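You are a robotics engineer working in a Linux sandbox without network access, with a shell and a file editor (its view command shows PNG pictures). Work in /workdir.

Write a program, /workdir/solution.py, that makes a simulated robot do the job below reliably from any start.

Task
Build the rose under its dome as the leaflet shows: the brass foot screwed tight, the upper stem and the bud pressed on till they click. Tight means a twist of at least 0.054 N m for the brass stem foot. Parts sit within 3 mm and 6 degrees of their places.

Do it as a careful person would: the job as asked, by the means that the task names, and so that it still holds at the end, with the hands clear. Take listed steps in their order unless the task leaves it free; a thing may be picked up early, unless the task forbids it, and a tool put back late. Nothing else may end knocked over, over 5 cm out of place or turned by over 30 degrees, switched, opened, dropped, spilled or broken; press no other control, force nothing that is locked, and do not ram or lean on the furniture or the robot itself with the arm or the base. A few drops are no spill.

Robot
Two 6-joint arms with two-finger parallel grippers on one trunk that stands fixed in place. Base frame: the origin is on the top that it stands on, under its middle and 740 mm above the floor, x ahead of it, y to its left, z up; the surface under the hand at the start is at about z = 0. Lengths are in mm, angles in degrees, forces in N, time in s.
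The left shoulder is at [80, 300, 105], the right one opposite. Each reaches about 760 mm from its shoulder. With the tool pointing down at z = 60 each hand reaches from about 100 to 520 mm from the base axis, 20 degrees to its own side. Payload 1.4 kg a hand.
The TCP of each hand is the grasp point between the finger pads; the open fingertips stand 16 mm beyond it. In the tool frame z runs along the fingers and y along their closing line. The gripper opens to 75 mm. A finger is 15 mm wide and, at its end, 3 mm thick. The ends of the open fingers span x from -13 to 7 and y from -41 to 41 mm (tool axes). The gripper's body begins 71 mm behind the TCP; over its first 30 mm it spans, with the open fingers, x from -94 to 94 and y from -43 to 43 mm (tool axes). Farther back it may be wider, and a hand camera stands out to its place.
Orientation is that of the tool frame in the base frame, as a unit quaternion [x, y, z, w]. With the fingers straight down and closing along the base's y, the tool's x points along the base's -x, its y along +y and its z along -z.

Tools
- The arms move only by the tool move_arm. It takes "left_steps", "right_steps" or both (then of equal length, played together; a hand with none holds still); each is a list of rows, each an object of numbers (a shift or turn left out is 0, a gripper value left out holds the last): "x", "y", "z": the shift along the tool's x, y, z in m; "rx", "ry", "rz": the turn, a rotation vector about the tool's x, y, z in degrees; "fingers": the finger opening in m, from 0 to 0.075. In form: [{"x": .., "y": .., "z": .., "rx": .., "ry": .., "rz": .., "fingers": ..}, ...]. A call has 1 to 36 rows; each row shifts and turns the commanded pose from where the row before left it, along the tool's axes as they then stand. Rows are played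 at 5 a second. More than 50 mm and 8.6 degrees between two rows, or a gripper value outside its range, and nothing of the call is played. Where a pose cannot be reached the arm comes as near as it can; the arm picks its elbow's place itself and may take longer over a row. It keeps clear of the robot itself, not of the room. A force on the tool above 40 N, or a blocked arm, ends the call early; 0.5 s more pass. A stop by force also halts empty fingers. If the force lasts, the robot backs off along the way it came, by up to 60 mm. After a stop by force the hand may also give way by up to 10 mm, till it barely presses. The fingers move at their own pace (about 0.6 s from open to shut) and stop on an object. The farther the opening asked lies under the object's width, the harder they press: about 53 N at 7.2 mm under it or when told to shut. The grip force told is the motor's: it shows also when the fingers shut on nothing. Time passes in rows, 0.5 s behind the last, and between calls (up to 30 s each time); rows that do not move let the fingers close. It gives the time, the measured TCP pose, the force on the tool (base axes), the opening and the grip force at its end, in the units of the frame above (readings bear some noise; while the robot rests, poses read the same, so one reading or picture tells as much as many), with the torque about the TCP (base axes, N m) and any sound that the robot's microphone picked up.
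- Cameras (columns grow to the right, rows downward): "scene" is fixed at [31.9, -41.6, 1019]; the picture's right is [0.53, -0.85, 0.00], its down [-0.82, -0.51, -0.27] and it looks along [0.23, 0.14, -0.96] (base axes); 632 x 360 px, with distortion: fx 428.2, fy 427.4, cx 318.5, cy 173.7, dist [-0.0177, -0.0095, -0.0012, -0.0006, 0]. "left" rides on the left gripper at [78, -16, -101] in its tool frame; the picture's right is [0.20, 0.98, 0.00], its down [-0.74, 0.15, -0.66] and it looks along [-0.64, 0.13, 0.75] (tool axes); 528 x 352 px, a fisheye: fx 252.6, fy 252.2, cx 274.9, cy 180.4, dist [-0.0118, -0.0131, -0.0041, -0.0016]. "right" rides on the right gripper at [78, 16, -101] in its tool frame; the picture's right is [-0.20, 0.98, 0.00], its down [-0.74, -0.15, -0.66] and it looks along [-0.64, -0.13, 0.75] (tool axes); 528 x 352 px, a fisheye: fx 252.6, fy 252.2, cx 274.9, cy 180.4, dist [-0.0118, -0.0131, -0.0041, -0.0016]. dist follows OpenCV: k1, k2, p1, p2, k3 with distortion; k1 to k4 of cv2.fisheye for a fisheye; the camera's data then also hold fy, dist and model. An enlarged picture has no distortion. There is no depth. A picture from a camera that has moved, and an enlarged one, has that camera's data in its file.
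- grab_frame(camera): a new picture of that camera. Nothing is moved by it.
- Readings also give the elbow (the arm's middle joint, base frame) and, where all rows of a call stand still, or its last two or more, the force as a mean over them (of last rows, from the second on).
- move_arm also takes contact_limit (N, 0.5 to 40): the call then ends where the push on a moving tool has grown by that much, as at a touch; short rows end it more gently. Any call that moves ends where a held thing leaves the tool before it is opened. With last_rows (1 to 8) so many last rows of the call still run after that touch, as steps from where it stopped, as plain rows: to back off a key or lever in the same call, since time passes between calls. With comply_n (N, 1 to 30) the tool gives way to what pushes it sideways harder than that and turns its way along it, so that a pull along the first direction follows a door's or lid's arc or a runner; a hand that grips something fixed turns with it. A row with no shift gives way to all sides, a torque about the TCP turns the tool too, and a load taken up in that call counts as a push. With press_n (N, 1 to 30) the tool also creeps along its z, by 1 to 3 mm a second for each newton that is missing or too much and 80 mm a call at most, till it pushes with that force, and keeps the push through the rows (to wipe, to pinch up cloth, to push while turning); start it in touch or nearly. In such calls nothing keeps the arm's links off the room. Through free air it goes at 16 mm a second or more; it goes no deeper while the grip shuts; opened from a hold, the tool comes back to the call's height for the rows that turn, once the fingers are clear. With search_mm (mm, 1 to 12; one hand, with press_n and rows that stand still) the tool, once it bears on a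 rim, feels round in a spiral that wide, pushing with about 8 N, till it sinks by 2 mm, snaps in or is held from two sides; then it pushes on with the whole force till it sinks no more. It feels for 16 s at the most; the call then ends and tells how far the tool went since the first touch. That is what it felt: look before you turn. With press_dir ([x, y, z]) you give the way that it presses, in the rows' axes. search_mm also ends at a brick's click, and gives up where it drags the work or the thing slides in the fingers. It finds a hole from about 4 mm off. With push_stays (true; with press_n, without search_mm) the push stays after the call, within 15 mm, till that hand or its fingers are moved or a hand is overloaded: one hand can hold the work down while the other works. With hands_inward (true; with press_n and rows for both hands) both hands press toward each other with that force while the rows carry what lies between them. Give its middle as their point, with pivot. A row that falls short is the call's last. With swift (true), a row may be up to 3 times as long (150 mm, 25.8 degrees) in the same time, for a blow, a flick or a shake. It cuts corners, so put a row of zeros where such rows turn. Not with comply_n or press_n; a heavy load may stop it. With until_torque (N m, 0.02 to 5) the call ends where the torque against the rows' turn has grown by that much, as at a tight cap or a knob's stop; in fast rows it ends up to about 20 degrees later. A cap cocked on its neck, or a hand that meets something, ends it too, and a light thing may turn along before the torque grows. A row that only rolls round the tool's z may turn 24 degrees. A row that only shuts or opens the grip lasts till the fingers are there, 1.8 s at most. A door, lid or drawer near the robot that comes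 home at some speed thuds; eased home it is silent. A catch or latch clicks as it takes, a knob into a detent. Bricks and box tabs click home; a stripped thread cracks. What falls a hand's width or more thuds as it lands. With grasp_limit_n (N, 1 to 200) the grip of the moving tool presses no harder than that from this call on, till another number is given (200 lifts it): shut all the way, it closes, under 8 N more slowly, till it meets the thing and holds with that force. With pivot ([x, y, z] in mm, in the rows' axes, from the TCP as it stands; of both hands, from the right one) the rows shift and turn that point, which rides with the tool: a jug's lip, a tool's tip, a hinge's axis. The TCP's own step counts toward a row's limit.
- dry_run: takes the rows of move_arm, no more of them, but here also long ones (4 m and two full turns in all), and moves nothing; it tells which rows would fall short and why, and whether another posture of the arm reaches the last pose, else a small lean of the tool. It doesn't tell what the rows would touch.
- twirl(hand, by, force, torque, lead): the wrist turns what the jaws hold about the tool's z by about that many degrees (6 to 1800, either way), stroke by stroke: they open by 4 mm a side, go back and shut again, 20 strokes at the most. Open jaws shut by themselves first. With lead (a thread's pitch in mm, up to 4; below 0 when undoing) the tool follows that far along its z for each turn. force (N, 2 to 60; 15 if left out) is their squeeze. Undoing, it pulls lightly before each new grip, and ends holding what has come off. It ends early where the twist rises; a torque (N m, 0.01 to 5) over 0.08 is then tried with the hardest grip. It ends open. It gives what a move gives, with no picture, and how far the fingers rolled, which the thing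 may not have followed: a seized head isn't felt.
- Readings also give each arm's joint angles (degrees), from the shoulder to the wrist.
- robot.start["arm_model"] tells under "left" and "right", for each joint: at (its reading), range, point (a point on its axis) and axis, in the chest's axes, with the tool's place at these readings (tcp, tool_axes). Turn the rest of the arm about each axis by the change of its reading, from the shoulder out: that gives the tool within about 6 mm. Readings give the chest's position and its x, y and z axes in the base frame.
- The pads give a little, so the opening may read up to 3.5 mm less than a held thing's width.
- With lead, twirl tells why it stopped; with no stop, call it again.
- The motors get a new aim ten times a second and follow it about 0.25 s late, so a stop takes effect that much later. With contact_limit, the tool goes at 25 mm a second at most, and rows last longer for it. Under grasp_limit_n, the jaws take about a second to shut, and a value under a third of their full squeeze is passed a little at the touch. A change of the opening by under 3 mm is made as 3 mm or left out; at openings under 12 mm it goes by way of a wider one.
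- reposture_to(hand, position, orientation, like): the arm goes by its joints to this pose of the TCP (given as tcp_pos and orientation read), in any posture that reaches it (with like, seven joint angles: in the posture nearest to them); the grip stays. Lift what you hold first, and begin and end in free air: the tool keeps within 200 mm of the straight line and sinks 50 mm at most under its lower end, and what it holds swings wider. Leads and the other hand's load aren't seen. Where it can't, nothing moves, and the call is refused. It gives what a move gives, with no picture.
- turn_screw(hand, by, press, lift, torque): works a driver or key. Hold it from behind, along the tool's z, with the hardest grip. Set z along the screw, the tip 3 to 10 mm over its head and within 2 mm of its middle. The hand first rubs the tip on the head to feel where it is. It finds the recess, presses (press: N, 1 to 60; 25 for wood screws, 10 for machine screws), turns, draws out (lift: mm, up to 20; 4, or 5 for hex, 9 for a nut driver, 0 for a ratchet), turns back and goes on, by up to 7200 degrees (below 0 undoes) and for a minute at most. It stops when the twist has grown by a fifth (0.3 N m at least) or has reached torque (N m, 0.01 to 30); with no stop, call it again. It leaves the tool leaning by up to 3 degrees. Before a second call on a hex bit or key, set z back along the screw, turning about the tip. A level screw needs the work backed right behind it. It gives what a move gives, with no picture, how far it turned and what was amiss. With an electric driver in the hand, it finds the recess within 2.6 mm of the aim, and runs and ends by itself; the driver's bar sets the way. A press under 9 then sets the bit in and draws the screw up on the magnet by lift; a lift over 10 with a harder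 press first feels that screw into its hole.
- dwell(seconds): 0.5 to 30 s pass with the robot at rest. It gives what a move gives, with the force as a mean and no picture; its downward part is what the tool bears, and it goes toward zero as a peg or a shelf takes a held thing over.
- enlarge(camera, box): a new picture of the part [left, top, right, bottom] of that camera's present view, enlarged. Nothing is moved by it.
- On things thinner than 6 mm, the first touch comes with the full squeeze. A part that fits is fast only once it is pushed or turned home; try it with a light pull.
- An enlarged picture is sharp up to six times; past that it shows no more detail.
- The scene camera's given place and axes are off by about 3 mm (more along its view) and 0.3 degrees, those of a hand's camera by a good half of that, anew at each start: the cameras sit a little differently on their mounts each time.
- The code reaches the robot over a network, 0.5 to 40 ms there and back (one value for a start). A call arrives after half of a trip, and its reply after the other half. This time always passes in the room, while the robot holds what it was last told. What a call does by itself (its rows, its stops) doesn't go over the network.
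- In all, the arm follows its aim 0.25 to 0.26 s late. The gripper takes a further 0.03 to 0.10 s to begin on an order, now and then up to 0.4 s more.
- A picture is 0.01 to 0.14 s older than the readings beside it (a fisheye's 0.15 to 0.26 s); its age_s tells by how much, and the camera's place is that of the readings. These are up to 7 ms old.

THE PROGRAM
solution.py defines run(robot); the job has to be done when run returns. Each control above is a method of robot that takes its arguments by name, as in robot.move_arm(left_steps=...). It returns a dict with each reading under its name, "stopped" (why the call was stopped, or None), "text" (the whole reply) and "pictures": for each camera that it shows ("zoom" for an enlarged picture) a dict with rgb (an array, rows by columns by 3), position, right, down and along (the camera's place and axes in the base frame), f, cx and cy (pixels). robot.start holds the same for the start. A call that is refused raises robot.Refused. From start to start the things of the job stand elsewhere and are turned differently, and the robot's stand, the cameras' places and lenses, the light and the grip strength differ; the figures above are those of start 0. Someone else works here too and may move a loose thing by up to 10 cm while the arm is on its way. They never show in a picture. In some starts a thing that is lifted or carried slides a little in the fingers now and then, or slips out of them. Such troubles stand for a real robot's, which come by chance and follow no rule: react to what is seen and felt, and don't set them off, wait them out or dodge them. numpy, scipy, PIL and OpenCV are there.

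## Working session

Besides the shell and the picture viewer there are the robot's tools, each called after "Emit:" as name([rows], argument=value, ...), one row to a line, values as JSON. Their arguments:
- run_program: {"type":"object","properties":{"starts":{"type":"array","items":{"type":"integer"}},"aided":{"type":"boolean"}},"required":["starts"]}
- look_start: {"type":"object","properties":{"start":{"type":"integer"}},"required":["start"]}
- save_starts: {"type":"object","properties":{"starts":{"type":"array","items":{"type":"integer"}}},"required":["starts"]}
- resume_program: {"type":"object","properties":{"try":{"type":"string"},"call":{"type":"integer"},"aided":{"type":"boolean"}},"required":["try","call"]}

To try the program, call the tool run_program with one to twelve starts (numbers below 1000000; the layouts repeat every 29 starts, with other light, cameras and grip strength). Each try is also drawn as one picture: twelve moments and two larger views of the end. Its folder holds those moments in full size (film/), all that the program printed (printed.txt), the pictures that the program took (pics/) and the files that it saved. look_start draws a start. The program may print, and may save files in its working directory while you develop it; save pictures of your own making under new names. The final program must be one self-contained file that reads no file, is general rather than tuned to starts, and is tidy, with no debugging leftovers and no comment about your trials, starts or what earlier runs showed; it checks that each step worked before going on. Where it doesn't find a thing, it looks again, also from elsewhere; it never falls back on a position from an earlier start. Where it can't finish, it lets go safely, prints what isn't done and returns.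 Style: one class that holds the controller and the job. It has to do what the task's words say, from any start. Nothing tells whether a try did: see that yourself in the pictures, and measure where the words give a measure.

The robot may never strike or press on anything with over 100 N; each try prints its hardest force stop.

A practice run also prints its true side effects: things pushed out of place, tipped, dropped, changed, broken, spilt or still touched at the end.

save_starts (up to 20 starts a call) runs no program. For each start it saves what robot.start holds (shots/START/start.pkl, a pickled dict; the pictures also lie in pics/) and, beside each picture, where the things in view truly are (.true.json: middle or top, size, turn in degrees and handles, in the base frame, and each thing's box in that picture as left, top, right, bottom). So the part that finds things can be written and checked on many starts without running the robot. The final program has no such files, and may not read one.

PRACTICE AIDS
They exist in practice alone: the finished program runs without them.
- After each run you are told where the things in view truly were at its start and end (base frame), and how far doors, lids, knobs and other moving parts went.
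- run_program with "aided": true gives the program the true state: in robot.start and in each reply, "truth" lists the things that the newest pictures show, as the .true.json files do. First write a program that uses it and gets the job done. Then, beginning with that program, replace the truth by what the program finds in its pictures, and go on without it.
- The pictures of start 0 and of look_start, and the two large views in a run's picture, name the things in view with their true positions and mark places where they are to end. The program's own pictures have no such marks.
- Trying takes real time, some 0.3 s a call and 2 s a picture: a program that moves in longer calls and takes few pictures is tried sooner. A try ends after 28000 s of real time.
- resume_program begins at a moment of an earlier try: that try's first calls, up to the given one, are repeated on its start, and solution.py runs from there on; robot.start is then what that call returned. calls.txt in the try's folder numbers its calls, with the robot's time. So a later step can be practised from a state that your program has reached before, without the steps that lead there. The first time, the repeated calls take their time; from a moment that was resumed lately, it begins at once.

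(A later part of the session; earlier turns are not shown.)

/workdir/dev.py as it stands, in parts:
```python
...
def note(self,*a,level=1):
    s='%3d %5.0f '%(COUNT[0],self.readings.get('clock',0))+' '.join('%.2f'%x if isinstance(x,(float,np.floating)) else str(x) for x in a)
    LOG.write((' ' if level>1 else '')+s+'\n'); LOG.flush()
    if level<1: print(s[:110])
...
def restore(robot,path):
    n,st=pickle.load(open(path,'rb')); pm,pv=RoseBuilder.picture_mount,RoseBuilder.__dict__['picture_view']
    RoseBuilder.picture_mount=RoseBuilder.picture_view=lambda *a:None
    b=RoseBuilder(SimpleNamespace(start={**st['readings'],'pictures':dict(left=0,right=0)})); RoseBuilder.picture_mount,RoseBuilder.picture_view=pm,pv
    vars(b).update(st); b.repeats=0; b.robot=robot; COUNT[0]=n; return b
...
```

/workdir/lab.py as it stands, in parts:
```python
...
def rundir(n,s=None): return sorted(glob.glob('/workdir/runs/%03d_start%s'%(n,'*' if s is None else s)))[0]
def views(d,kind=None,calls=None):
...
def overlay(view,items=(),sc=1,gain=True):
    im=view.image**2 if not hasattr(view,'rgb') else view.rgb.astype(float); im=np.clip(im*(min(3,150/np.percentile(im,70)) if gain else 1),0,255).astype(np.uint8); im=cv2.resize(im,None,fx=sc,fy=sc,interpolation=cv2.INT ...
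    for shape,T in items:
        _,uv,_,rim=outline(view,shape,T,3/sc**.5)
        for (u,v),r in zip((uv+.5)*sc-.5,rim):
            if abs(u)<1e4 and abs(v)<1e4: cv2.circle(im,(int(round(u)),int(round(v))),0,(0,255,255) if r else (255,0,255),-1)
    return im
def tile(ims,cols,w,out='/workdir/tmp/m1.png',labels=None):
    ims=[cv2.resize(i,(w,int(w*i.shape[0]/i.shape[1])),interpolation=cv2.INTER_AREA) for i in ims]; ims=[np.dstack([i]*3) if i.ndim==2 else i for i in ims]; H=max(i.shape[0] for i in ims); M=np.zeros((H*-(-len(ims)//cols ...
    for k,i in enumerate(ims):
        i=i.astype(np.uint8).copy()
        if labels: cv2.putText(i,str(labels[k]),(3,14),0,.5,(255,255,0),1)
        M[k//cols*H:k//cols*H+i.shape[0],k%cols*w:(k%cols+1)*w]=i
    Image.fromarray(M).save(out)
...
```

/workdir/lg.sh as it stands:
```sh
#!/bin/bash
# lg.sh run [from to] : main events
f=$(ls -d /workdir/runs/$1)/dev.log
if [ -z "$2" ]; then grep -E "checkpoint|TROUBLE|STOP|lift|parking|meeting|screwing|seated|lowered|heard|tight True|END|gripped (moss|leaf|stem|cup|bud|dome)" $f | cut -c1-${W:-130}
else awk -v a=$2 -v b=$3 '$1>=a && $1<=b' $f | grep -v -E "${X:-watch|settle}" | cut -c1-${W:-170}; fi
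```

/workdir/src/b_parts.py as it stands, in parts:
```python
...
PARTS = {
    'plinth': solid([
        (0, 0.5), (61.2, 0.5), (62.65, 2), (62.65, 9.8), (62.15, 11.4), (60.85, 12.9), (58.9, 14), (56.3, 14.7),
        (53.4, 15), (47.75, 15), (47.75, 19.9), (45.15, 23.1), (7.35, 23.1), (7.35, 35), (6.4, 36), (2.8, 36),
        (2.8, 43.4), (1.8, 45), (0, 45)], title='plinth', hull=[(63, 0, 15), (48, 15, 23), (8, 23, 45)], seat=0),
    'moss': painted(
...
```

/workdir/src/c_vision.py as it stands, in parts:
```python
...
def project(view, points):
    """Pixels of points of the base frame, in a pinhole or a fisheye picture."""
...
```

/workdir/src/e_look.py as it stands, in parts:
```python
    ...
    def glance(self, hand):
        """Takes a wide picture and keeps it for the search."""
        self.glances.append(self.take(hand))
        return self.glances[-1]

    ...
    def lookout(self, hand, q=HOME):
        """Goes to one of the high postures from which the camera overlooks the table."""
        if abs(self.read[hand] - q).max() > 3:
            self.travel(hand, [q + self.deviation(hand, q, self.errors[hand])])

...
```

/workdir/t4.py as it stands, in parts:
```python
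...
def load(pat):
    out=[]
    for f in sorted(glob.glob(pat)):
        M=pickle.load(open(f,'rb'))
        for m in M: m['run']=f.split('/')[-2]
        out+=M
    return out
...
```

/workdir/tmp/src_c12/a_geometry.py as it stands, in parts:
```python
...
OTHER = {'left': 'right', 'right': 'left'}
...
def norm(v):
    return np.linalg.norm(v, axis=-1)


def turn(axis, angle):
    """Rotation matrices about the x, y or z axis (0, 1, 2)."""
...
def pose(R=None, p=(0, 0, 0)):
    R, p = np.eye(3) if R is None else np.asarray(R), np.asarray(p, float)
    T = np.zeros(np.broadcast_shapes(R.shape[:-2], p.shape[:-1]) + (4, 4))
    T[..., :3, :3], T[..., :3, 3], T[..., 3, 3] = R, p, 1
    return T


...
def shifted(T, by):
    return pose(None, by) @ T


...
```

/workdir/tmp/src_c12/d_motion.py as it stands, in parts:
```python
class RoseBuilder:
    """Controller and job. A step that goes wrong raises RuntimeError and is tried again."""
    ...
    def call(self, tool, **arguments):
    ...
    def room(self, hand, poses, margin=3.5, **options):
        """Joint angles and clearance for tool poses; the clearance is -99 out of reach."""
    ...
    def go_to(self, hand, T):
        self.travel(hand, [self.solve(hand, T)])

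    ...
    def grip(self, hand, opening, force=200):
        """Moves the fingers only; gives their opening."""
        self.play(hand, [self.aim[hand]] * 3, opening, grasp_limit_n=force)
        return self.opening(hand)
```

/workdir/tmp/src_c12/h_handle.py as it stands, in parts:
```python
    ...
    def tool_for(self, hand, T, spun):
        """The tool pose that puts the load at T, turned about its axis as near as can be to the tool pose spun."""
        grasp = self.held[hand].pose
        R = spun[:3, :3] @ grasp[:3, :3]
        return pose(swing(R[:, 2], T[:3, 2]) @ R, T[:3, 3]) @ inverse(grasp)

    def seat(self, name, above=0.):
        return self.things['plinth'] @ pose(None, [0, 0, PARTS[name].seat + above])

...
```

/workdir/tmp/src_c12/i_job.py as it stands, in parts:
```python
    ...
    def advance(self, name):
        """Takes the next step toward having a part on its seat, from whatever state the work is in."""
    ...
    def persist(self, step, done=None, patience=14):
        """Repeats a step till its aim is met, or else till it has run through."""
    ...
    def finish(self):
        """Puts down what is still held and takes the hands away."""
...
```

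```bash
cd /workdir && cat tmp/s2.py; python tmp/s2.py 2>&1 | tail -30
```

```text
import glob,re,sys,os
n=0
for f in sorted(glob.glob('/workdir/runs/0[4-9][0-9]*/dev.log')):
    r=f.split('/')[3]
    if r[:3] in('052','054','055','056','050'): continue
    L=[l for l in open(f).read().split('\n') if 'settle' not in l and 'watch' not in l and 'TEXT' not in l]
    n+=1; g=None; last=''
    for l in L:
        w=l.split()
        if len(w)<3: continue
        if w[2]=='gripped': g=(int(w[0]),float(w[1]),w[3])
        if w[2]=='STOP': stop=re.findall(r'row \d+',l)
        if w[2]=='TROUBLE' and re.search('slipped|moved|not where|not seen',l): print(r,w[0],' '.join(w[3:])[:44],'| calls since grip',g and int(w[0])-g[0],'s',g and float(w[1])-g[1],stop if 'slip' in l else '','after',last)
        if w[2] not in('STOP','TROUBLE'): last=' '.join(w[2:4])
print(n)
051_start94 280 the brass foot has slipped out of the finger | calls since grip 2 s 4.0 ['row 10'] after gripped foot
051_start94 617 the leaf trio has slipped out of the fingers | calls since grip 7 s 13.0 ['row 13'] after load leaf
051_start99 513 the leaf trio is not seen in the hand | calls since grip 4 s 6.0  after load leaf
051_start99 537 the leaf trio has slipped out of the fingers | calls since grip 28 s 49.0 ['row 6'] after offset leaf
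051_start99 1048 the leaf trio is not where it was | calls since grip 539 s 1255.0  after measure leaf
051_start99 1455 the leaf trio is not where it was | calls since grip 946 s 2176.0  after measure leaf
051_start99 3194 the leaf trio is not where it was | calls since grip 2685 s 6092.0  after measure leaf
051_start99 3729 the leaf trio is not where it was | calls since grip 3220 s 7300.0  after measure leaf
053_start126 94 the dome has been moved | calls since grip None s None  after dome 0.52
053_start129 580 the leaf trio has slipped out of the fingers | calls since grip 2 s 3.0 ['row 6'] after gripped leaf
053_start129 632 the leaf trio has slipped out of the fingers | calls since grip 2 s 3.0 ['row 5'] after gripped leaf
053_start129 770 the leaf trio has slipped out of the fingers | calls since grip 2 s 3.0 ['row 5'] after gripped leaf
053_start130 871 the dome has slipped out of the fingers | calls since grip 2 s 3.0 ['row 11'] after gripped dome
057_start16 561 the upper stem is not where it was | calls since grip 45 s 88.0  after measure stem
059_start21 258 the brass foot has slipped out of the finger | calls since grip 3 s 5.0 ['row 13'] after gripped foot
059_start22 886 the dome has slipped out of the fingers | calls since grip 6 s 9.0 ['row 8'] after load dome
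059_start23 313 the brass foot has slipped out of the finger | calls since grip 24 s 49.0 ['row 15'] after parking foot
060_start174 74 the dome has been moved | calls since grip None s None  after dome 0.50
060_start174 910 the dome has slipped out of the fingers | calls since grip 3 s 5.0 ['row 13'] after gripped dome
060_start177 261 the brass foot has slipped out of the finger | calls since grip 6 s 11.0 ['row 14'] after meeting foot
060_start179 266 the brass foot has slipped out of the finger | calls since grip 6 s 10.0 ['row 9'] after parking foot
061_start187 100 the dome has been moved | calls since grip None s None  after dome 0.18
061_start187 316 the brass foot has slipped out of the finger | calls since grip 3 s 4.0 ['row 9'] after gripped foot
061_start187 429 the brass foot has slipped out of the finger | calls since grip 3 s 4.0 ['row 7'] after gripped foot
061_start191 496 the leaf trio is not where it was | calls since grip 22 s 40.0  after measure leaf
061_start195 527 the leaf trio is not where it was | calls since grip 26 s 53.0  after measure leaf
061_start196 314 the brass foot has slipped out of the finger | calls since grip 10 s 18.0 ['row 11'] after meeting foot
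061_start196 367 the brass foot has slipped out of the finger | calls since grip 8 s 15.0 ['row 9'] after meeting foot
061_start197 340 the brass foot has slipped out of the finger | calls since grip 3 s 4.0 ['row 10'] after gripped foot
77
```

```bash
cd /workdir && grep -E "stroke|twist" runs/061_start196/dev.log | cut -c1-110 | tail -30; echo; grep -h -E "tight True" runs/06[01]_*/dev.log | cut -c1-80 | head -30; W=140 bash lg.sh 061_start191 470 500; W=140 bash lg.sh 061_start195 499 530
```

```text
620  1312 stroke 0 height 3.29 tight False 0.07
633  1338 stroke 1 height 2.79 tight False 0.08
644  1365 stroke 2 height 2.40 tight False 0.04
657  1396 stroke 3 height 2.06 tight False 0.10
670  1428 stroke 4 height 1.55 tight False 0.04
681  1454 stroke 5 height 1.05 tight False 0.07
692  1481 stroke 6 height 0.72 tight False 0.06
711  1525 stroke 7 height -0.04 tight False 0.10
730  1569 stroke 8 height -0.37 tight False 0.02
743  1596 stroke 9 height -0.43 tight True 0.05

528  1187 stroke 10 height -0.17 tight True 0.00
499  1114 stroke 9 height -0.68 tight True 0.11
442   986 stroke 9 height -0.41 tight True 0.07
562  1248 stroke 9 height -0.39 tight True 0.06
495  1103 stroke 9 height -0.10 tight True 0.09
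579  1263 stroke 9 height -0.71 tight True 0.12
492  1086 stroke 11 height -0.41 tight True 0.07
477  1078 stroke 9 height -0.66 tight True 0.07
484  1088 stroke 9 height -0.35 tight True 0.05
469  1026 stroke 9 height -0.72 tight True 0.07
530  1168 stroke 9 height -0.48 tight True 0.10
495  1118 stroke 9 height -0.14 tight True 0.08
498  1114 stroke 9 height -0.78 tight True 0.10
628  1367 stroke 9 height -0.47 tight True 0.02
499  1102 stroke 9 height -0.27 tight True 0.09
508  1136 stroke 9 height -0.01 tight True 0.08
518  1160 stroke 9 height -0.68 tight True 0.09
482  1077 stroke 9 height -0.30 tight True 0.06
536  1166 stroke 9 height -0.48 tight True 0.04
446  1023 stroke 9 height -0.73 tight True 0.04
513  1143 stroke 9 height -0.61 tight True 0.01
513  1094 stroke 13 height 0.19 tight True 0.12
743  1596 stroke 9 height -0.43 tight True 0.05
566  1262 stroke 9 height -0.38 tight True 0.06
471  1058 base 0.62 0.87 [-0.62 -0.06 -0.43]
474  1066 gripped foot right 17.60 miss [-0.56  0.4   0.09]
475  1068   turn 512.00 0.06 0.07 17.90
476  1071   turn 494.00 0.23 0.07 17.00
477  1073   turn 491.00 0.30 0.07 17.00
481  1077 base 0.56 0.85 [-0.53  0.9   0.46]
482  1077 measure foot right q 0.64 like 0.79 shown 1.00 [253.15  22.56  44.39] tilt 0.29 shift [-0.4   0.48 -0.3 ] turn 0.09
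482  1077 stroke 9 height -0.30 tight True 0.06
483  1081 checkpoint leaf 483
493  1098 lift leaf left tilt 12 score 24.38 direct True
496  1106 measure leaf left NONE [221.06 236.13   9.  ]
496  1106 TROUBLE the leaf trio is not where it was
501  1072 gripped foot right 17.30 miss [-0.59  0.37 -0.26]
502  1075   turn 402.00 0.10 0.07 17.30
503  1078   turn 384.00 0.08 0.07 17.00
504  1080   turn 366.00 0.05 0.07 17.00
505  1083   turn 348.00 0.07 0.07 17.00
506  1086   turn 330.00 0.12 0.07 17.00
507  1088   turn 312.00 0.25 0.07 17.80
508  1091   turn 309.00 0.20 0.07 17.80
512  1094 base 0.58 0.85 [0.59 0.42 0.77]
513  1094 measure foot right q 0.65 like 0.77 shown 1.00 [310.76 -53.24  45.3 ] tilt 0.67 shift [ 0.29 -0.28  0.19] turn 0.78
513  1094 stroke 13 height 0.19 tight True 0.12
514  1099 checkpoint leaf 514
524  1118 lift leaf left tilt 12 score 21.33 direct True
527  1125 measure leaf left NONE [381.02 310.32   0.  ]
527  1125 TROUBLE the leaf trio is not where it was
```

```bash
cd /workdir && X=settle W=130 bash lg.sh 061_start196 690 745; echo; X=settle W=130 bash lg.sh 061_start195 395 503 | grep -E "stroke|turn  *[0-9]+\.00 |gripped" | grep -v measure | head -70
```

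```text
691  1481 base 0.47 0.86 [-0.52  0.84 -0.64]
692  1481 measure foot left q 0.61 like 0.81 shown 1.00 [308.83  75.58  44.65] tilt 0.49 shift [-0.39 -0.55  0.73] turn 0.19
692  1481 stroke 6 height 0.72 tight False 0.06
694  1490 base 0.54 0.87 [ 0.51 -0.79  0.65]
696  1494 gripped foot left 17.40 miss [-0.12  0.35  0.43]
697  1497   turn 372.00 0.02 0.07 16.80
698  1500   turn 354.00 0.07 0.07 16.80
699  1502   turn 336.00 0.05 0.07 16.80
700  1505   turn 318.00 0.05 0.07 17.00
701  1508   turn 300.00 0.07 0.06 17.00
702  1511   turn 282.00 0.05 0.07 17.00
703  1513   turn 264.00 0.03 0.06 16.80
704  1516   turn 246.00 0.08 0.06 16.80
705  1519   turn 228.00 0.03 0.06 16.80
706  1521   turn 220.00 0.10 0.06 16.80
710  1525 base 0.48 0.86 [-1.38 -0.66 -0.37]
711  1525 measure foot left q 0.63 like 0.79 shown 1.00 [307.89  74.09  44.13] tilt 0.47 shift [-0.4  -0.55 -0.04] turn 0.34
711  1525 stroke 7 height -0.04 tight False 0.10
713  1533 base 0.54 0.87 [1.74 0.64 0.04]
715  1538 gripped foot left 17.40 miss [-0.06  0.29 -0.08]
716  1541   turn 372.00 0.03 0.06 16.80
717  1544   turn 354.00 0.05 0.06 16.80
718  1546   turn 336.00 0.11 0.05 16.80
719  1549   turn 318.00 0.08 0.05 16.80
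720  1552   turn 300.00 0.11 0.06 16.80
721  1554   turn 282.00 0.04 0.06 16.80
722  1557   turn 264.00 0.05 0.05 16.80
723  1560   turn 246.00 0.02 0.05 16.80
724  1563   turn 228.00 0.12 0.05 16.80
725  1565   turn 220.00 0.12 0.05 16.80
729  1569 base 0.48 0.86 [-0.89  0.31 -0.36]
730  1569 measure foot left q 0.61 like 0.79 shown 1.00 [308.89  75.15  43.43] tilt 0.47 shift [-0.41 -0.45 -0.37] turn 0.33
730  1569 stroke 8 height -0.37 tight False 0.02
732  1577 base 0.55 0.87 [ 0.79 -0.32  0.39]
734  1582 gripped foot left 17.40 miss [ 0.61  0.92 -0.16]
735  1584   turn 372.00 0.10 0.05 17.90
736  1587   turn 354.00 0.05 0.05 17.00
737  1590   turn 336.00 0.30 0.05 17.00
738  1592   turn 333.00 0.28 0.05 17.00
742  1596 base 0.52 0.85 [0.97 0.12 0.14]
743  1596 measure foot left q 0.59 like 0.80 shown 1.00 [311.85  75.29  43.83] tilt 0.59 shift [ 0.7  -0.16 -0.43] turn 0.85
743  1596 stroke 9 height -0.43 tight True 0.05
744  1601 checkpoint leaf 744
 745  1601 watch right plinth 0.58 0.65 [ 0.49 -0.15  0.46]
 745  1601 watch right dome 0.57 1.00 [-1.48  2.13  0.61]

397   863 gripped foot right 18.00 miss [-0.07  0.56 -0.3 ]
398   868   turn 310.00 0.05 0.09 18.00
403   872 stroke 4 height 2.31 tight False 0.05
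407   882 gripped foot right 17.30 miss [-0.6   0.12  0.47]
408   888   turn 310.00 0.07 0.07 16.80
413   892 stroke 5 height 2.48 tight False 0.07
416   900 gripped foot right 18.00 miss [-0.37 -0.36  0.4 ]
417   906   turn 310.00 0.04 0.07 18.00
422   909 stroke 6 height 2.03 tight False 0.04
425   918 gripped foot right 17.30 miss [-0.22  0.42  0.34]
426   923   turn 310.00 0.09 0.07 16.80
431   927 stroke 7 height 1.89 tight False 0.09
435   937 gripped foot right 18.00 miss [0.05 0.35 0.01]
436   943   turn 310.00 0.09 0.07 18.00
441   946 stroke 8 height 1.09 tight False 0.09
445   957 gripped foot right 17.30 miss [-0.57  0.41 -0.12]
446   963   turn 310.00 0.07 0.07 16.80
451   966 stroke 9 height 1.33 tight False 0.07
455   977 gripped foot right 18.00 miss [ 0.01 -0.58 -0.01]
456   982   turn 310.00 0.07 0.07 18.00
461   986 stroke 10 height 0.57 tight False 0.07
465   997 gripped foot right 17.30 miss [ 0.33  0.43 -0.14]
466  1000   turn 402.00 0.05 0.07 16.80
467  1002   turn 384.00 0.06 0.07 16.80
468  1005   turn 366.00 0.06 0.07 16.80
469  1008   turn 348.00 0.08 0.07 16.80
470  1011   turn 330.00 0.09 0.07 16.80
471  1013   turn 312.00 0.07 0.07 16.80
472  1016   turn 310.00 0.07 0.07 16.80
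477  1019 stroke 11 height 0.72 tight False 0.07
482  1032 gripped foot right 18.00 miss [-0.31 -0.47 -0.06]
483  1035   turn 402.00 0.03 0.07 18.00
484  1038   turn 384.00 0.05 0.07 18.00
485  1040   turn 366.00 0.05 0.07 18.00
486  1043   turn 348.00 0.05 0.07 18.00
487  1046   turn 330.00 0.10 0.07 18.00
488  1049   turn 312.00 0.05 0.07 18.00
489  1051   turn 310.00 0.06 0.07 18.00
494  1054 stroke 12 height 0.47 tight False 0.06
501  1072 gripped foot right 17.30 miss [-0.59  0.37 -0.26]
502  1075   turn 402.00 0.10 0.07 17.30
503  1078   turn 384.00 0.08 0.07 17.00
```

```bash
cd /workdir && cat x24.py; echo ------; cat x26.py; echo ------; cat dev.py; echo -----; cat build.py
```

```text
def run(robot):
    b=RoseBuilder(robot); rng=np.random.default_rng(int(abs(robot.start['left_tcp_pos'][0])*10))
    drops={'moss':[18],'foot':[22,0],'leaf':[14,0],'stem':[25],'cup':[9,0],'bud':[22,0],'dome':[]}
    old=RoseBuilder.mount_load
    def mount_load(self,hand,spun):
        n=self.held[hand].name
        if not drops[n]: return old(self,hand,spun)
        off=drops[n].pop(0)*turn(2,rng.uniform(0,360))[:,0]
        self.lookout(OTHER[hand]); self.go_to(hand,shifted(self.tool_for(hand,self.seat(n,PARTS[n].entry+16),spun),off))
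        if not off.any(): self.align(hand,hand,spun,PARTS[n].entry+3,0.67)
        self.held[hand]=None; self.grip(hand,min(75,PARTS[n].grip.width+25)); self.call('dwell',seconds=2); self.glance(hand)
        t=self.truth[n]; self.note('DROP',n,np.array(t['centre'])-self.truth['plinth']['centre']*np.array([1,1,0]),t['tilt'],level=0)
        raise RuntimeError('test drop %s %d'%(n,len(drops[n])))
    RoseBuilder.mount_load=mount_load
    b.run()
------
def run(robot):
    b=restore(robot,'/workdir/runs/057_start20/cp_dome.pk'); b.refresh()
    for share in (0.25,0.45,0.65):
        b.fetch('dome'); hand=next(h for h in HANDS if b.held[h]); spun=b.rate_seat(hand,'dome',inverse(b.held[hand].pose))[1]
        way=subdivide(b.route(hand,b.solve(hand,b.tool_for(hand,b.seat('dome',172),spun))),2); way=way[1:int(share*len(way))+1]
        b.follow(hand,way); print('drop at',(b.tool(hand)@b.held[hand].pose)[:3,3],tilt_of(b.tool(hand)@b.held[hand].pose))
        b.held[hand]=None; b.grip(hand,40); b.call('dwell',seconds=6)
        for h in HANDS: b.glance(h)
        t=b.truth['dome']; print(share,t['centre'],t['tilt'],t['yaw'],'plinth',b.truth['plinth']['centre'],'call',COUNT[0])
        if t['tilt']>10: b.checkpoint('fallen'); break
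------


# ======== development only ========
import pickle, time, sys, traceback, os
np.set_printoptions(precision=2, suppress=True, linewidth=220)
NAMES = {'round plinth':'plinth','moss ring':'moss','brass stem foot':'foot','leaf trio':'leaf','upper stem':'stem','petal cup':'cup','inner bud':'bud','clear dome':'dome'}
LOG = open('dev.log','w'); COUNT=[0,0]; CALLS=[]
def note(self,*a,level=1):
    s='%3d %5.0f '%(COUNT[0],self.readings.get('clock',0))+' '.join('%.2f'%x if isinstance(x,(float,np.floating)) else str(x) for x in a)
    LOG.write((' ' if level>1 else '')+s+'\n'); LOG.flush()
    if level<1: print(s[:110])
def show(self,view,items=(),label=''):
    im=np.clip(view.image**2*np.where(view.free>0.99,1,.6)[...,None],0,255); im=np.clip(im*min(3,150/np.percentile(im,70)),0,255).astype(np.uint8).copy()
    for shape,T in items:
        try: _,uv,_,rim=outline(view,shape,T,3)
        except Exception: continue
        for (u,v),r in zip(uv,rim):
            if abs(u)<1e4 and abs(v)<1e4: cv2.circle(im,(int(round(u)),int(round(v))),0,(0,255,255) if r else (255,0,255),-1)
    cv2.putText(im,label,(4,im.shape[0]-8),0,.55,(255,255,0),1); COUNT[1]+=1
    cv2.imwrite('v%04d_%03d_%s.jpg'%(COUNT[0],COUNT[1],label.split(' ')[0]),im[...,::-1],[1,88])
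def report(self,what,name,view,fit,T):
    U=T if fit is None else fit.pose
    self.show(view,[(PARTS[name],U)],'%s-%s %s'%(what.split(' ')[0],name,'none' if fit is None else '%.2f %.2f'%(fit.quality,getattr(fit,'likeness',0))))
    self.note(what,name,view.hand,*(['NONE',T[:3,3]] if fit is None else ['q',fit.quality,'like',float(getattr(fit,'likeness',0)),'shown',float(fit.shown),U[:3,3],'tilt',float(tilt_of(U)),'shift',U[:3,3]-T[:3,3],'turn',float(angle_between(U[:3,2],T[:3,2]))]))
RoseBuilder.note=note; RoseBuilder.show=show; RoseBuilder.report=report
_call=RoseBuilder.call
def call(self,tool,**k):
    COUNT[0]+=1; r=_call(self,tool,**k)
    if 'truth' in r or 'truth' in self.readings:
        self.truth={**getattr(self,'truth',{}),**{NAMES.get(t['name'],t['name']):t for t in r.get('truth',[])}}
    extra=[l for l in r['text'].split('\n') if l and l.split(':')[0] not in self.readings and not l.startswith(('clock','chest','truth','left joints','right joints')) and 'times; it has' not in l]
    if extra and tool not in('grab_frame','enlarge'): self.note('TEXT',tool,' | '.join(extra)[:400])
    return r
RoseBuilder.call=call
_take=RoseBuilder.take
def take(self,*a,**k):
    v=_take(self,*a,**k); v.call=COUNT[0]; v.tool=self.tool(v.hand); v.opening=self.opening(v.hand)
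    pickle.dump(dict({a:b for a,b in vars(v).items() if a not in('image','free','edges','paints')},things=dict(self.things),held=dict(self.held),built=list(self.built),board=self.board,truth=getattr(self,'truth',None),errors=self.errors[v.hand]),open('view%04d.pk'%COUNT[0],'wb'))
    return v
RoseBuilder.take=take
def checkpoint(self,name):
    st={a:([] if a=='glances' else b) for a,b in vars(self).items() if a!='robot'}; pickle.dump((COUNT[0],st),open('cp_%s.pk'%name,'wb')); self.note('checkpoint',name,COUNT[0])
RoseBuilder.checkpoint=checkpoint
def restore(robot,path):
    n,st=pickle.load(open(path,'rb')); pm,pv=RoseBuilder.picture_mount,RoseBuilder.__dict__['picture_view']
    RoseBuilder.picture_mount=RoseBuilder.picture_view=lambda *a:None
    b=RoseBuilder(SimpleNamespace(start={**st['readings'],'pictures':dict(left=0,right=0)})); RoseBuilder.picture_mount,RoseBuilder.picture_view=pm,pv
    vars(b).update(st); b.repeats=0; b.robot=robot; COUNT[0]=n; return b
def true_things(self):
    out={}
    for n,t in self.truth.items():
        c=np.array(t['centre'],float)
        if n in PARTS: out[n]=pose(None,[c[0],c[1],round(t['foot_top_z'][0]/9)*9.]) if t['tilt']<45 else None
        if n=='rose dome board': self.board=pose(turn(2,t['yaw']+90),[c[0],c[1],0])
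        if n=='rose dome leaflet': self.leaflet=leaflet_pose(pose(turn(2,t['yaw']+90),[c[0]-96,c[1],0]))
    return out
RoseBuilder.true_things=true_things
MOVES=[]
_follow=RoseBuilder.follow
def follow(self,hand,path,*a,**k):
    dirs=self.lead(hand,path)[1]; q0=self.links(hand); r=_follow(self,hand,path,*a,**k)
    J=jacobian(hand,self.read[hand]); tq=J[:3].T@np.array(self.readings[hand+'_ft_force'])*.057296+J[3:].T@np.array(self.readings[hand+'_moment'])
    MOVES.append(dict(hand=hand,call=COUNT[0],goal=self.as_read(hand,np.array(path[-1])),q0=q0,links=self.links(hand),read=self.read[hand],aim=self.aim[hand],dirs=dirs,tq=tq,n=len(path),bias=self.biased[hand],drag=self.drag[hand],kw=k,held=self.held[hand] and self.held[hand].name))
    return r
RoseBuilder.follow=follow
def tr(b,*ns): return ' '.join('%s %s z%s yaw %s tilt %s;'%(n,b.truth[n]['centre'],b.truth[n]['foot_top_z'],b.truth[n]['yaw'],b.truth[n]['tilt']) for n in ns)
def fresh(b):
    n=RoseBuilder.picture_mount,RoseBuilder.__dict__['picture_view']; RoseBuilder.picture_mount=RoseBuilder.picture_view=lambda *a:None
    c=RoseBuilder(SimpleNamespace(start={**b.readings,'pictures':dict(left=0,right=0)})); RoseBuilder.picture_mount,RoseBuilder.picture_view=n
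    b.drag,b.doubt=c.drag,c.doubt
    for h in HANDS: b.anchor(h)
def warm(b,h,n=8):
    for k in range(n): b.follow(h,np.linspace(b.joints(h),b.joints(h)+(-1)**k*np.array([1,-1,-1,1,1,1.]),3)[1:])
    print(b.drag[h].T)
_finish=RoseBuilder.finish
def finish(self):
    _finish(self); pickle.dump(MOVES,open('moves.pk','wb'))
RoseBuilder.finish=finish
-----
import glob,sys,re
def source(final=False):
    s=''.join(open(f).read() for f in sorted(glob.glob('/workdir/src/*.py')))
    return '\n'.join(l for l in s.split('\n') if not l.endswith('# dev')) if final else s+open('/workdir/dev.py').read()
if __name__=='__main__':
    a=sys.argv[1] if len(sys.argv)>1 else ''
    s=source(a=='final')
    if a.endswith('.py'): s+='\n'+open(a).read()
    compile(s,'solution.py','exec'); open('/workdir/solution.py','w').write(s); print(len(s.split('\n')),'lines')
```

```bash
cd /workdir && cat > mkdrop.py <<'EOF'
import sys,pickle
run,part,n,far=sys.argv[1],sys.argv[2],int(sys.argv[3]),float(sys.argv[4])
open('/workdir/x27.py','w').write('''def run(robot):
    b=restore(robot,'/workdir/runs/%s/cp_%s.pk'); name='%s'; left=[%d]; rng=np.random.default_rng(COUNT[0]+%d)
    old=RoseBuilder.mount_load
    def mount_load(self,hand,spun):
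        n=self.held[hand].name
        if not left[0]: return old(self,hand,spun)
        left[0]-=1
        self.lookout(OTHER[hand]); over=self.tool_for(hand,self.seat(n,PARTS[n].entry+16),spun)
        for _ in range(50):
            off=rng.uniform(5,%f)*turn(2,rng.uniform(0,360))[:,0]
            if self.room(hand,shifted(over,off)[None])[1][0]>8: break
        else: off=np.zeros(3)
        self.go_to(hand,shifted(over,off))
        self.held[hand]=None; self.grip(hand,min(75,PARTS[n].grip.width+25)); self.call('dwell',seconds=2); self.glance(hand)
        t=self.truth[n]; self.note('DROP',n,off[:2],'->',np.array(t['centre'])-self.truth['plinth']['centre']*np.array([1,1,0]),t['tilt'],level=0)
        raise RuntimeError('%%d test drop'%%left[0])
    RoseBuilder.mount_load=mount_load
    try:
        b.persist(b.refresh)
        while name not in b.built:
            k=left[0]; b.persist(lambda:b.advance(name),lambda:name in b.built or left[0]<k)
        print('BUILT',name)
    except Exception as e: print('FAILED',e)
    b.finish()
'''%(run,part,part,n,int(sys.argv[5]) if len(sys.argv)>5 else 0,far))
print('call',pickle.load(open('/workdir/runs/%s/cp_%s.pk'%(run,part),'rb'))[0] if 0 else open('/workdir/runs/%s/dev.log'%run).read().split('checkpoint %s '%part)[1].split()[0])
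EOF
python mkdrop.py 061_start193 foot 8 60 && python build.py x27.py && grep -n "# dev" src/i_job.py
```

```text
call 250
2348 lines
80:                self.note('TROUBLE', trouble if type(trouble) is RuntimeError else traceback.format_exc(), level=0)  # dev
104:                self.checkpoint(name)  # dev
111:        self.note('END', self.built, level=0)  # dev
```

Emit:
resume_program(try="061_start193", call=250, aided=true)

```text
start 193: the program ran to its end; ended at 3133 s after 1203 calls; force stops 0; side effects: none; picture: runs/062_start193/film.png
truly, at the start (base frame, mm): round plinth middle [274.0, -51.0, 32.0], turned -169.0 degrees; moss ring middle [305.0, 79.0, 15.0], turned 20.0 degrees; leaf trio middle [300.0, 207.0, 16.0], turned -94.0 degrees; petal cup middle [394.0, 54.0, 23.0], turned 93.0 degrees; clear dome middle [355.0, -192.0, 100.0], turned 173.0 degrees; brass stem foot middle [265.0, -196.0, 37.0], turned -86.0 degrees; upper stem middle [210.0, -215.0, 18.0], turned -6.0 degrees; inner bud middle [439.0, 135.0, 29.0], turned -7.0 degrees; rose dome board middle [336.0, -56.0, 9.0], turned -86.0 degrees; kraft stock box middle [688.0, 304.0, 23.0], turned -88.0 degrees; kraft stock box middle [688.0, 396.0, 23.0], turned -94.0 degrees; rose dome leaflet middle [613.0, 10.0, 133.0], turned -93.0 degrees; kraft stock box middle [688.0, 488.0, 23.0], turned -87.0 degrees
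truly, at the end (base frame, mm): round plinth middle [274.0, -51.0, 32.0], turned -169.0 degrees; moss ring middle [275.0, -51.0, 38.0], turned 13.0 degrees; leaf trio middle [300.0, 207.0, 16.0], turned -94.0 degrees; petal cup middle [394.0, 54.0, 23.0], turned 93.0 degrees; clear dome middle [282.0, 98.0, 100.0], turned 139.0 degrees; brass stem foot middle [274.0, -51.0, 77.0], turned -61.0 degrees; upper stem middle [210.0, -217.0, 17.0], turned -80.0 degrees; inner bud middle [439.0, 135.0, 29.0], turned -7.0 degrees; rose dome board middle [336.0, -56.0, 9.0], turned -86.0 degrees
295   687 DROP foot [ -9.08 -13.43] -> [-12. -11.  72.] 0
295   687 TROUBLE 7 test drop
334   763 DROP foot [1.34 9.07] -> [ 9. 95. 16.] 97
334   763 TROUBLE 6 test drop
466  1048 TROUBLE the brass foot has slipped out of the fingers
528  1190 DROP foot [ 2.91 -5.56] -> [ 61. -86.  16.] 97
528  1190 TROUBLE 5 test drop
607  1362 TROUBLE the dome has slipped out of the fingers
779  1717 DROP foot [-13.21  -2.87] -> [-103.  -21.    7.] 97
779  1717 TROUBLE 4 test drop
922  2014 DROP foot [43.67 24.75] -> [81. 64. 16.] 97
922  2014 TROUBLE 3 test drop
1066  2317 DROP foot [-0.94 20.95] -> [ 0. 22. 72.] 0
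1066  2317 TROUBLE 2 test drop
1108  2399 DROP foot [-10.17  -8.03] -> [-103.  -41.    7.] 97
1108  2399 TROUBLE 1 test drop
1264  2732 DROP foot [-34.86  -6.53] -> [-152.  -54.    7.] 97
1264  2732 TROUBLE 0 test drop
BUILT foot
```

```bash
cd /workdir && python mkdrop.py 060_start185 leaf 8 50 && python build.py x27.py
```

```text
call 496
2348 lines
```

Emit:
resume_program(try="060_start185", call=496, aided=true)

```text
start 185: the program ran to its end; ended at 7855 s after 2876 calls; force stops 0; side effects: none; picture: runs/063_start185/film.png
truly, at the start (base frame, mm): round plinth middle [394.0, 18.0, 32.0], turned -101.0 degrees; moss ring middle [278.0, 149.0, 15.0], turned -97.0 degrees; leaf trio middle [383.0, 233.0, 16.0], turned -7.0 degrees; petal cup middle [369.0, 154.0, 23.0], turned -5.0 degrees; clear dome middle [391.0, -138.0, 100.0], turned -97.0 degrees; brass stem foot middle [278.0, 16.0, 16.0], turned -127.0 degrees; upper stem middle [192.0, -128.0, 18.0], turned -25.0 degrees; inner bud middle [473.0, 179.0, 29.0], turned 63.0 degrees; kraft stock box middle [688.0, 354.0, 23.0], turned -88.0 degrees; rose dome board middle [336.0, 5.0, 9.0], turned -97.0 degrees; kraft stock box middle [688.0, 446.0, 23.0], turned -94.0 degrees; rose dome leaflet middle [620.0, 0.0, 133.0], turned -90.0 degrees
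truly, at the end (base frame, mm): round plinth middle [393.0, 19.0, 32.0], turned -102.0 degrees; moss ring middle [393.0, 19.0, 38.0], turned -125.0 degrees; leaf trio middle [420.0, 23.0, 49.0], turned 77.0 degrees; petal cup middle [366.0, 165.0, 23.0], turned -2.0 degrees; clear dome middle [391.0, -138.0, 100.0], turned -97.0 degrees; brass stem foot middle [393.0, 19.0, 73.0], turned -48.0 degrees; upper stem middle [192.0, -128.0, 18.0], turned -25.0 degrees; inner bud middle [473.0, 179.0, 29.0], turned 63.0 degrees
526  1181 DROP leaf [-20.81  41.78] -> [-15.  89.  26.] 144
526  1181 TROUBLE 7 test drop
676  1505 DROP leaf [18.43 -1.4 ] -> [27.  4. 49.] 72
676  1505 TROUBLE 6 test drop
811  1817 TROUBLE the leaf trio cannot be reached
1020  2294 TROUBLE the leaf trio was not found
1239  2815 TROUBLE the leaf trio is not where it was
1366  3123 TROUBLE the leaf trio cannot be reached
1556  3577 TROUBLE the leaf trio is not where it was
1590  3638 TROUBLE the leaf trio cannot be reached
1874  4303 TROUBLE the leaf trio was not found
2203  5073 TROUBLE the leaf trio was not found
2458  5657 TROUBLE the leaf trio was not found
2723  6295 TROUBLE the leaf trio was not found
2883  6688 TROUBLE the leaf trio cannot be reached
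2943  6818 TROUBLE the leaf trio is not where it was
3165  7353 TROUBLE the leaf trio cannot be reached
3367  7838 TROUBLE the leaf trio cannot be reached
FAILED the leaf trio cannot be reached
```

```bash
cd /workdir && X='settle|watch' W=150 bash lg.sh 063_start185 676 815 | grep -v TEXT | head -50; ls runs/063_start185/v0{67,68,69,70,80}* | head -30; cat lab.py | head -60
```

```text
676  1505 DROP leaf [18.43 -1.4 ] -> [27.  4. 49.] 72
676  1505 TROUBLE 6 test drop
689  1535 plinth votes leaf 0.18 [416.7  -11.46  48.94]
689  1535 fallen leaf left q 0.40 like 0.37 shown 1.00 [416.55  21.74  41.51] tilt 30.02 shift [24.9   3.3  32.61] turn 30.01
689  1535 fallen leaf right q 0.40 like 0.37 shown 1.00 [416.55  21.74  41.51] tilt 30.02 shift [24.9   3.3  32.61] turn 30.01
690  1535 blob [460. -54.] 0.24
697  1547 lead leaf 0.12 1
704  1558 lead leaf 0.01 2
704  1558 false place [460. -54.] leaf 0.47
704  1558 blob [448.  14.] 0.08
718  1596 lead stem 0.16 1
723  1608 lead stem 0.07 2
723  1608 false place [448.  14.] stem 0.41
724  1608 blob [462.  96.] 0.17
727  1616 lead leaf 0.09 1
730  1621 lead cup 0.47 2
730  1621 false place [462.  96.] cup 0.43
747  1671 blob [446.  64.] 0.08
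753  1690 lead stem 0.09 1
758  1700 lead stem 0.05 2
758  1700 inspect stem left q 0.33 like 0.51 shown 1.00 [438.2    8.97  26.96] tilt 109.18 shift [ -7.8  -55.03   5.96] turn 109.18
758  1700 inspect stem left q 0.33 like 0.51 shown 1.00 [438.2    8.97  26.96] tilt 109.18 shift [ -7.8  -55.03   5.96] turn 109.18
758  1700 false place [446.  64.] leaf 0.16
764  1715 blob [ 194. -134.] 0.43
771  1731 lead stem 0.26 1
776  1741 lead stem 0.35 2
776  1741 inspect stem right q 0.78 like 0.71 shown 1.00 [ 210.62 -138.81   17.12] tilt 85.67 shift [16.62 -4.81 -3.88] turn 85.67
776  1741 inspect stem right q 0.78 like 0.71 shown 1.00 [ 210.62 -138.81   17.12] tilt 85.67 shift [16.62 -4.81 -3.88] turn 85.67
776  1741 blob [492. -30.] 0.17
790  1770 lead leaf 0.11 1
799  1785 lead leaf 0.07 2
799  1785 inspect leaf right q 0.31 like 0.58 shown 0.27 [417.41  15.85  21.48] tilt 35.76 shift [-74.59  45.85   9.48] turn 35.76
799  1785 inspect leaf right q 0.31 like 0.58 shown 0.27 [417.41  15.85  21.48] tilt 35.76 shift [-74.59  45.85   9.48] turn 35.76
799  1785 false place [492. -30.] stem 0.00
799  1785 blob [394. 190.] 0.10
809  1810 lead cup 0.38 1
811  1817 lead cup 0.28 2
811  1817 inspect cup left q 0.66 like 0.92 shown 1.00 [365.7  166.43   9.28] tilt 1.10 shift [-28.3  -23.57 -11.72] turn 1.10
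811  1817 inspect cup left q 0.66 like 0.92 shown 1.00 [365.7  166.43   9.28] tilt 1.10 shift [-28.3  -23.57 -11.72] turn 1.10
811  1817 false place [394. 190.] leaf 0.00
811  1817 TROUBLE the leaf trio cannot be reached
runs/063_start185/v0689_019_fallen-leaf.jpg
runs/063_start185/v0689_020_fallen-leaf.jpg
# offline helpers: the program's source plus loaders for saved views
import sys,os,json,glob,builtins
sys.path.insert(0,'/workdir'); import build
_src=build.source().replace("open('dev.log','w')","open('/workdir/tmp/dev.log','w')"); exec(compile(_src,'solution','exec'))
from PIL import Image
def rundir(n,s=None): return sorted(glob.glob('/workdir/runs/%03d_start%s'%(n,'*' if s is None else s)))[0]
def views(d,kind=None,calls=None):
    out=[]; pics=[(f,json.load(open(f))) for f in sorted(glob.glob(d+'/pics/*.json'),key=lambda f:int(os.path.basename(f).split('_')[0])) if 'true' not in f and not os.path.basename(f).startswith('000')]
    for f in sorted(glob.glob(d+'/view*.pk')):
        v=pickle.load(open(f,'rb'))
        while pics:
            pf,c=pics.pop(0)
            if abs(c['f']-v['f'])<1e-6 and abs(c['cx']-v['centre'][0])<1e-6: break
        if kind and (v['dist'] is None)!=(kind=='zoom') or calls is not None and v['call'] not in calls: continue
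        c['rgb']=np.array(Image.open(pf.replace('.json','.png')).convert('RGB')); w=RoseBuilder.picture_view(c,v['pose']); vars(w).update(v); w.rgb=c['rgb']; w.file=pf
        mask_fingers(w,w.tool,w.opening); out.append(w)
    return out
def overlay(view,items=(),sc=1,gain=True):
    im=view.image**2 if not hasattr(view,'rgb') else view.rgb.astype(float); im=np.clip(im*(min(3,150/np.percentile(im,70)) if gain else 1),0,255).astype(np.uint8); im=cv2.resize(im,None,fx=sc,fy=sc,interpolation=cv2.INTER_CUBIC)
    for shape,T in items:
        _,uv,_,rim=outline(view,shape,T,3/sc**.5)
        for (u,v),r in zip((uv+.5)*sc-.5,rim):
            if abs(u)<1e4 and abs(v)<1e4: cv2.circle(im,(int(round(u)),int(round(v))),0,(0,255,255) if r else (255,0,255),-1)
    return im
def tile(ims,cols,w,out='/workdir/tmp/m1.png',labels=None):
    ims=[cv2.resize(i,(w,int(w*i.shape[0]/i.shape[1])),interpolation=cv2.INTER_AREA) for i in ims]; ims=[np.dstack([i]*3) if i.ndim==2 else i for i in ims]; H=max(i.shape[0] for i in ims); M=np.zeros((H*-(-len(ims)//cols),w*cols,3),np.uint8)
    for k,i in enumerate(ims):
        i=i.astype(np.uint8).copy()
        if labels: cv2.putText(i,str(labels[k]),(3,14),0,.5,(255,255,0),1)
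        M[k//cols*H:k//cols*H+i.shape[0],k%cols*w:(k%cols+1)*w]=i
    Image.fromarray(M).save(out)
def tagged(n,name):
    d=rundir(n); tags=pickle.load(open(d+'/tags.pk','rb')); return [v for v in views(d,'zoom') if tags.get(v.call)==name]
def triangulate(vs,px):
    A=np.zeros((3,3));b=np.zeros(3)
    for v,p in zip(vs,px):
        if p is None: continue
        d=v.pose[:3,:3]@unit(np.r_[(np.array(p)-v.centre)/v.f,1]); P=np.eye(3)-np.outer(d,d); A+=P; b+=P@v.pose[:3,3]
    return np.linalg.solve(A,b)
def rectify(v,T,R,h0,h1,sc=10,top=None,step=5):
    e=apply(inverse(T),v.pose[:3,3]); side=unit(np.cross([0,0,1],e))
    r,h=np.meshgrid(np.arange(-R,R,1/sc),np.arange(h1,h0,-1/sc))
    P=r[...,None]*side+h[...,None]*UP if top is None else np.dstack([r,h,0*r+top])
    im=sample(overlay(v),project(v,P@T[:3,:3].T+T[:3,3])).copy(); g=im.copy()
    for x in range(-int(R)//step*step,int(R)+1,step): cv2.line(g,(int((x+R)*sc),0),(int((x+R)*sc),9999),(255,255,255),1); cv2.putText(im,str(x),(int((x+R)*sc),30),0,.4,(255,255,0),1)
    for y in range(int(h0)//step*step,int(h1)+1,step): cv2.line(g,(0,int((h1-y)*sc)),(9999,int((h1-y)*sc)),(255,255,255),1); cv2.putText(im,str(y),(0,int((h1-y)*sc)),0,.4,(255,255,0),1)
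    return cv2.addWeighted(im,.75,g,.25,0)
def joint(vs,Ts,mk,par,free,widths=(4,3,2,1.5,1,1,.8),spread=None):
    """per-view poses (prior: the given ones) + shape parameters"""
    par=dict(par); Ts=list(Ts); P=[T.copy() for T in Ts]; n=len(vs); p0=dict(par)
    for w in widths:
        sh=solid(mk(par)); H=np.zeros((6*n+len(free),)*2); g=np.zeros(len(H)); qs=[]
        for i,v in enumerate(vs):
            T=Ts[i]; mid=apply(T,[0,0,sh.middle]); pts,px,ac,rim=outline(v,sh,T,2); s=visible(v,px); pts,px,ac=pts[s],px[s],ac[s]
            sl=np.stack([((project(v,pts+.01*e)-px)*ac).sum(1)/.01 for e in np.eye(3)],1); J=np.zeros((len(px),len(H))); J[:,6*i:6*i+6]=np.c_[sl,np.radians(np.cross(pts-mid,sl))]
            loc=apply(inverse(T),pts); rh=np.c_[np.hypot(loc[:,0],loc[:,1]),loc[:,2]]; pr=sh.profile; d=np.diff(pr,axis=0)
            t=np.clip(((rh[:,None]-pr[:-1])*d).sum(-1)/((d*d).sum(-1)+1e-9),0,1); k=norm(pr[:-1]+t[...,None]*d-rh[:,None]).argmin(1); t=t[np.arange(len(k)),k][:,None]
            for j,f in enumerate(free):
                dp=(np.array(mk({**par,f:par[f]+.01}),float)-pr)/.01; m=dp[k]*(1-t)+dp[k+1]*t
                J[:,6*n+j]=((np.c_[unit(loc[:,:2])*m[:,:1],m[:,1]]@T[:3,:3].T)*sl).sum(1)ls: cannot access 'runs/063_start185/v067*': No such file or directory
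ls: cannot access 'runs/063_start185/v069*': No such file or directory
ls: cannot access 'runs/063_start185/v070*': No such file or directory
ls: cannot access 'runs/063_start185/v080*': No such file or directory
```

```bash
cd /workdir && cat > tmp/l1.py <<'EOF'
exec(open('/workdir/lab.py').read())
vs=views(rundir(63),'zoom',range(676,900))
print([(v.call,v.hand) for v in vs])
P=np.array([420,23,49.])
sel=[v for v in vs if 40<project(v,P)[0]<490 and 40<project(v,P)[1]<490 and v.f/norm(P-v.pose[:3,3])>2.2][:6]
print([(v.call,v.hand) for v in sel])
tile([overlay(v) for v in sel],3,440,labels=[v.call for v in sel])
EOF
python tmp/l1.py; sed -n 60,120p lab.py
```

```text
[(677, 'right'), (679, 'left'), (680, 'right'), (687, 'left'), (689, 'right'), (691, 'left'), (693, 'left'), (695, 'left'), (697, 'right'), (698, 'left'), (700, 'left'), (702, 'left'), (704, 'right'), (705, 'left'), (707, 'left'), (714, 'right'), (716, 'right'), (718, 'left'), (719, 'right'), (721, 'right'), (723, 'left'), (725, 'right'), (727, 'left'), (728, 'right'), (730, 'left'), (731, 'right'), (751, 'right'), (753, 'left'), (754, 'right'), (756, 'right'), (758, 'left'), (759, 'right'), (761, 'right'), (767, 'left'), (769, 'left'), (771, 'right'), (772, 'left'), (774, 'left'), (776, 'right'), (777, 'left'), (779, 'left'), (782, 'left'), (784, 'left'), (786, 'left'), (788, 'left'), (790, 'right'), (791, 'left'), (793, 'left'), (795, 'left'), (797, 'left'), (799, 'right'), (800, 'left'), (802, 'left'), (804, 'left'), (809, 'left'), (811, 'left'), (813, 'right'), (815, 'left'), (816, 'right'), (822, 'left'), (824, 'right'), (827, 'left'), (854, 'right'), (856, 'left'), (857, 'right'), (859, 'right'), (861, 'left'), (862, 'right'), (864, 'right'), (880, 'right'), (883, 'right'), (889, 'left'), (891, 'left'),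 (893, 'right'), (894, 'left'), (896, 'left'), (898, 'left')]
[(718, 'left'), (723, 'left'), (753, 'left'), (758, 'left')]
                J[:,6*n+j]=((np.c_[unit(loc[:,:2])*m[:,:1],m[:,1]]@T[:3,:3].T)*sl).sum(1)
            off,st=edges_near(v.image,px,ac,int(2.5*w+2)); m=st*np.exp(-.5*(off/w)**2); tot=m.sum(1); wt=tot/(tot+.15)*np.minimum(tot,1)/(1.5*max(w,1))**2
            H+=J.T@(J*wt[:,None]); g+=J.T@(wt*(m*off).sum(1)/(tot+1e-9)); F=inverse(covariance(1,1,.5) if spread is None else spread); qs.append(m.max(1).mean())
            H[6*i:6*i+6,6*i:6*i+6]+=F*4; g[6*i:6*i+6]+=4*F@np.r_[apply(P[i],[0,0,sh.middle])-mid,rotvec(P[i][:3,:3]@T[:3,:3].T)]
        for j,f in enumerate(free): H[6*n+j,6*n+j]+=1; g[6*n+j]+=p0[f]-par[f]
        x=np.linalg.solve(H,g); c=np.array([0,0,sh.middle])
        for i in range(n):
            R=rotation(x[6*i+3:6*i+6])@Ts[i][:3,:3]; Ts[i]=pose(R,apply(Ts[i],c)+x[6*i:6*i+3]-R@c)
        for j,f in enumerate(free): par[f]+=x[6*n+j]
        M=axis_pose(np.mean([T[:3,2] for T in Ts],0),np.mean([T[:3,3] for T in Ts],0)); P=[pose(swing(T[:3,2],M[:3,2])@T[:3,:3],M[:3,3]) for T in Ts]
    print('q',np.array(qs),' '.join('%s=%.2f'%(f,par[f]) for f in free)); print('mean',M[:3,3],M[:3,2],'scatter',np.std([T[:3,3] for T in Ts],0))
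    return Ts,par

S39=(29,31,32,33,35,36,37,39,40,41,42,43)
def tagged39(s,name):
    d=rundir(39,s); tags=pickle.load(open(d+'/tags.pk','rb')); return [v for v in views(d,'zoom',[c for c,t in tags.items() if t==name])]
def load39(s,far=False):
    """builder with the new calibration + all views re-posed"""
    d=rundir(39,s); f=d+'/cp_cal.pk'; b=restore(None,f if os.path.exists(f) and not far else d+'/cp_far.pk'); tags=pickle.load(open(d+'/tags.pk','rb'))
    r=pickle.load(open('/workdir/shots/%d/start.pkl'%(s-29),'rb')); keep=b.readings; b.readings=r; b.first={h:b.joint_readings(h) for h in HANDS}; b.readings=keep
    for g in pickle.load(open('/workdir/tmp/G.pk','rb')):
        if g[0]==s: b.mount[g[1]]=g[2]
    b.calibrate(); vs=views(d)
    for v in vs:
        v.tag=tags.get(v.call); v.pose=b.camera(v.hand,v.links,b.errors[v.hand]); v.tool=b.tool(v.hand,v.links+b.deviation(v.hand,v.links,b.errors[v.hand]))
        v.free[:]=0; v.free[3:-3,3:-3]=1; mask_fingers(v,v.tool,v.opening)
    b.glances=[v for v in vs if v.dist is not None]; b.truth0=b.glances[-1].truth
    return b,vs
def get39(s):
    st,vs=pickle.load(open('/workdir/tmp/s%d.pk'%s,'rb')); b=RoseBuilder.__new__(RoseBuilder); vars(b).update(st)
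    for v in vs: v.image=cv2.GaussianBlur(np.sqrt(v.rgb.astype(np.float32)),(0,0),.8); v.free=v.free.astype(np.float32); v.paints=None
    return b,vs
def truth_of(s):
    t={}
    for f in glob.glob('/workdir/shots/%d/pics/*.true.json'%s):
        d=json.load(open(f))
        for x in (d if isinstance(d,list) else d.get('things',d.get('truth',[]))): t[NAMES.get(x['name'],x['name'])]=x
    return t
def mock(s):
    """builder on a saved start, things from the truth, arms at HOME"""
    b=RoseBuilder(SimpleNamespace(start=pickle.load(open('/workdir/shots/%d/start.pkl'%s,'rb')))); b.truth=truth_of(s); b.true_things(); b.ceiling=0
    for n,t in b.truth.items():
        if n in PARTS:
            c=np.array(t['centre'],float); R=turn(2,t['yaw'])@turn(1,t['tilt']); b.things[n]=pose(R,c-R@[0,0,PARTS[n].middle])
    for h in HANDS: b.read[h]=HOME.copy(); b.readings[h+'_grip_width']=30
    return b
def state(n,s,call):
    """the builder as it was at the last picture up to a call"""
    d=rundir(n,s); cps=sorted((pickle.load(open(f,'rb'))[0],f) for f in glob.glob(d+'/cp_*.pk'))
    b=restore(None,([f for c,f in cps if c<=call] or [cps[0][1]])[-1])
    for f in sorted(glob.glob(d+'/view*.pk')):
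        if int(f[-7:-3])<=call:
            v=pickle.load(open(f,'rb')); h=v['hand']; b.read[h]=v['links']; b.aim[h]=v['links']; b.readings[h+'_grip_width']=v['opening']
            b.things,b.held,b.built=v['things'],v['held'],v['built']
    return b
```

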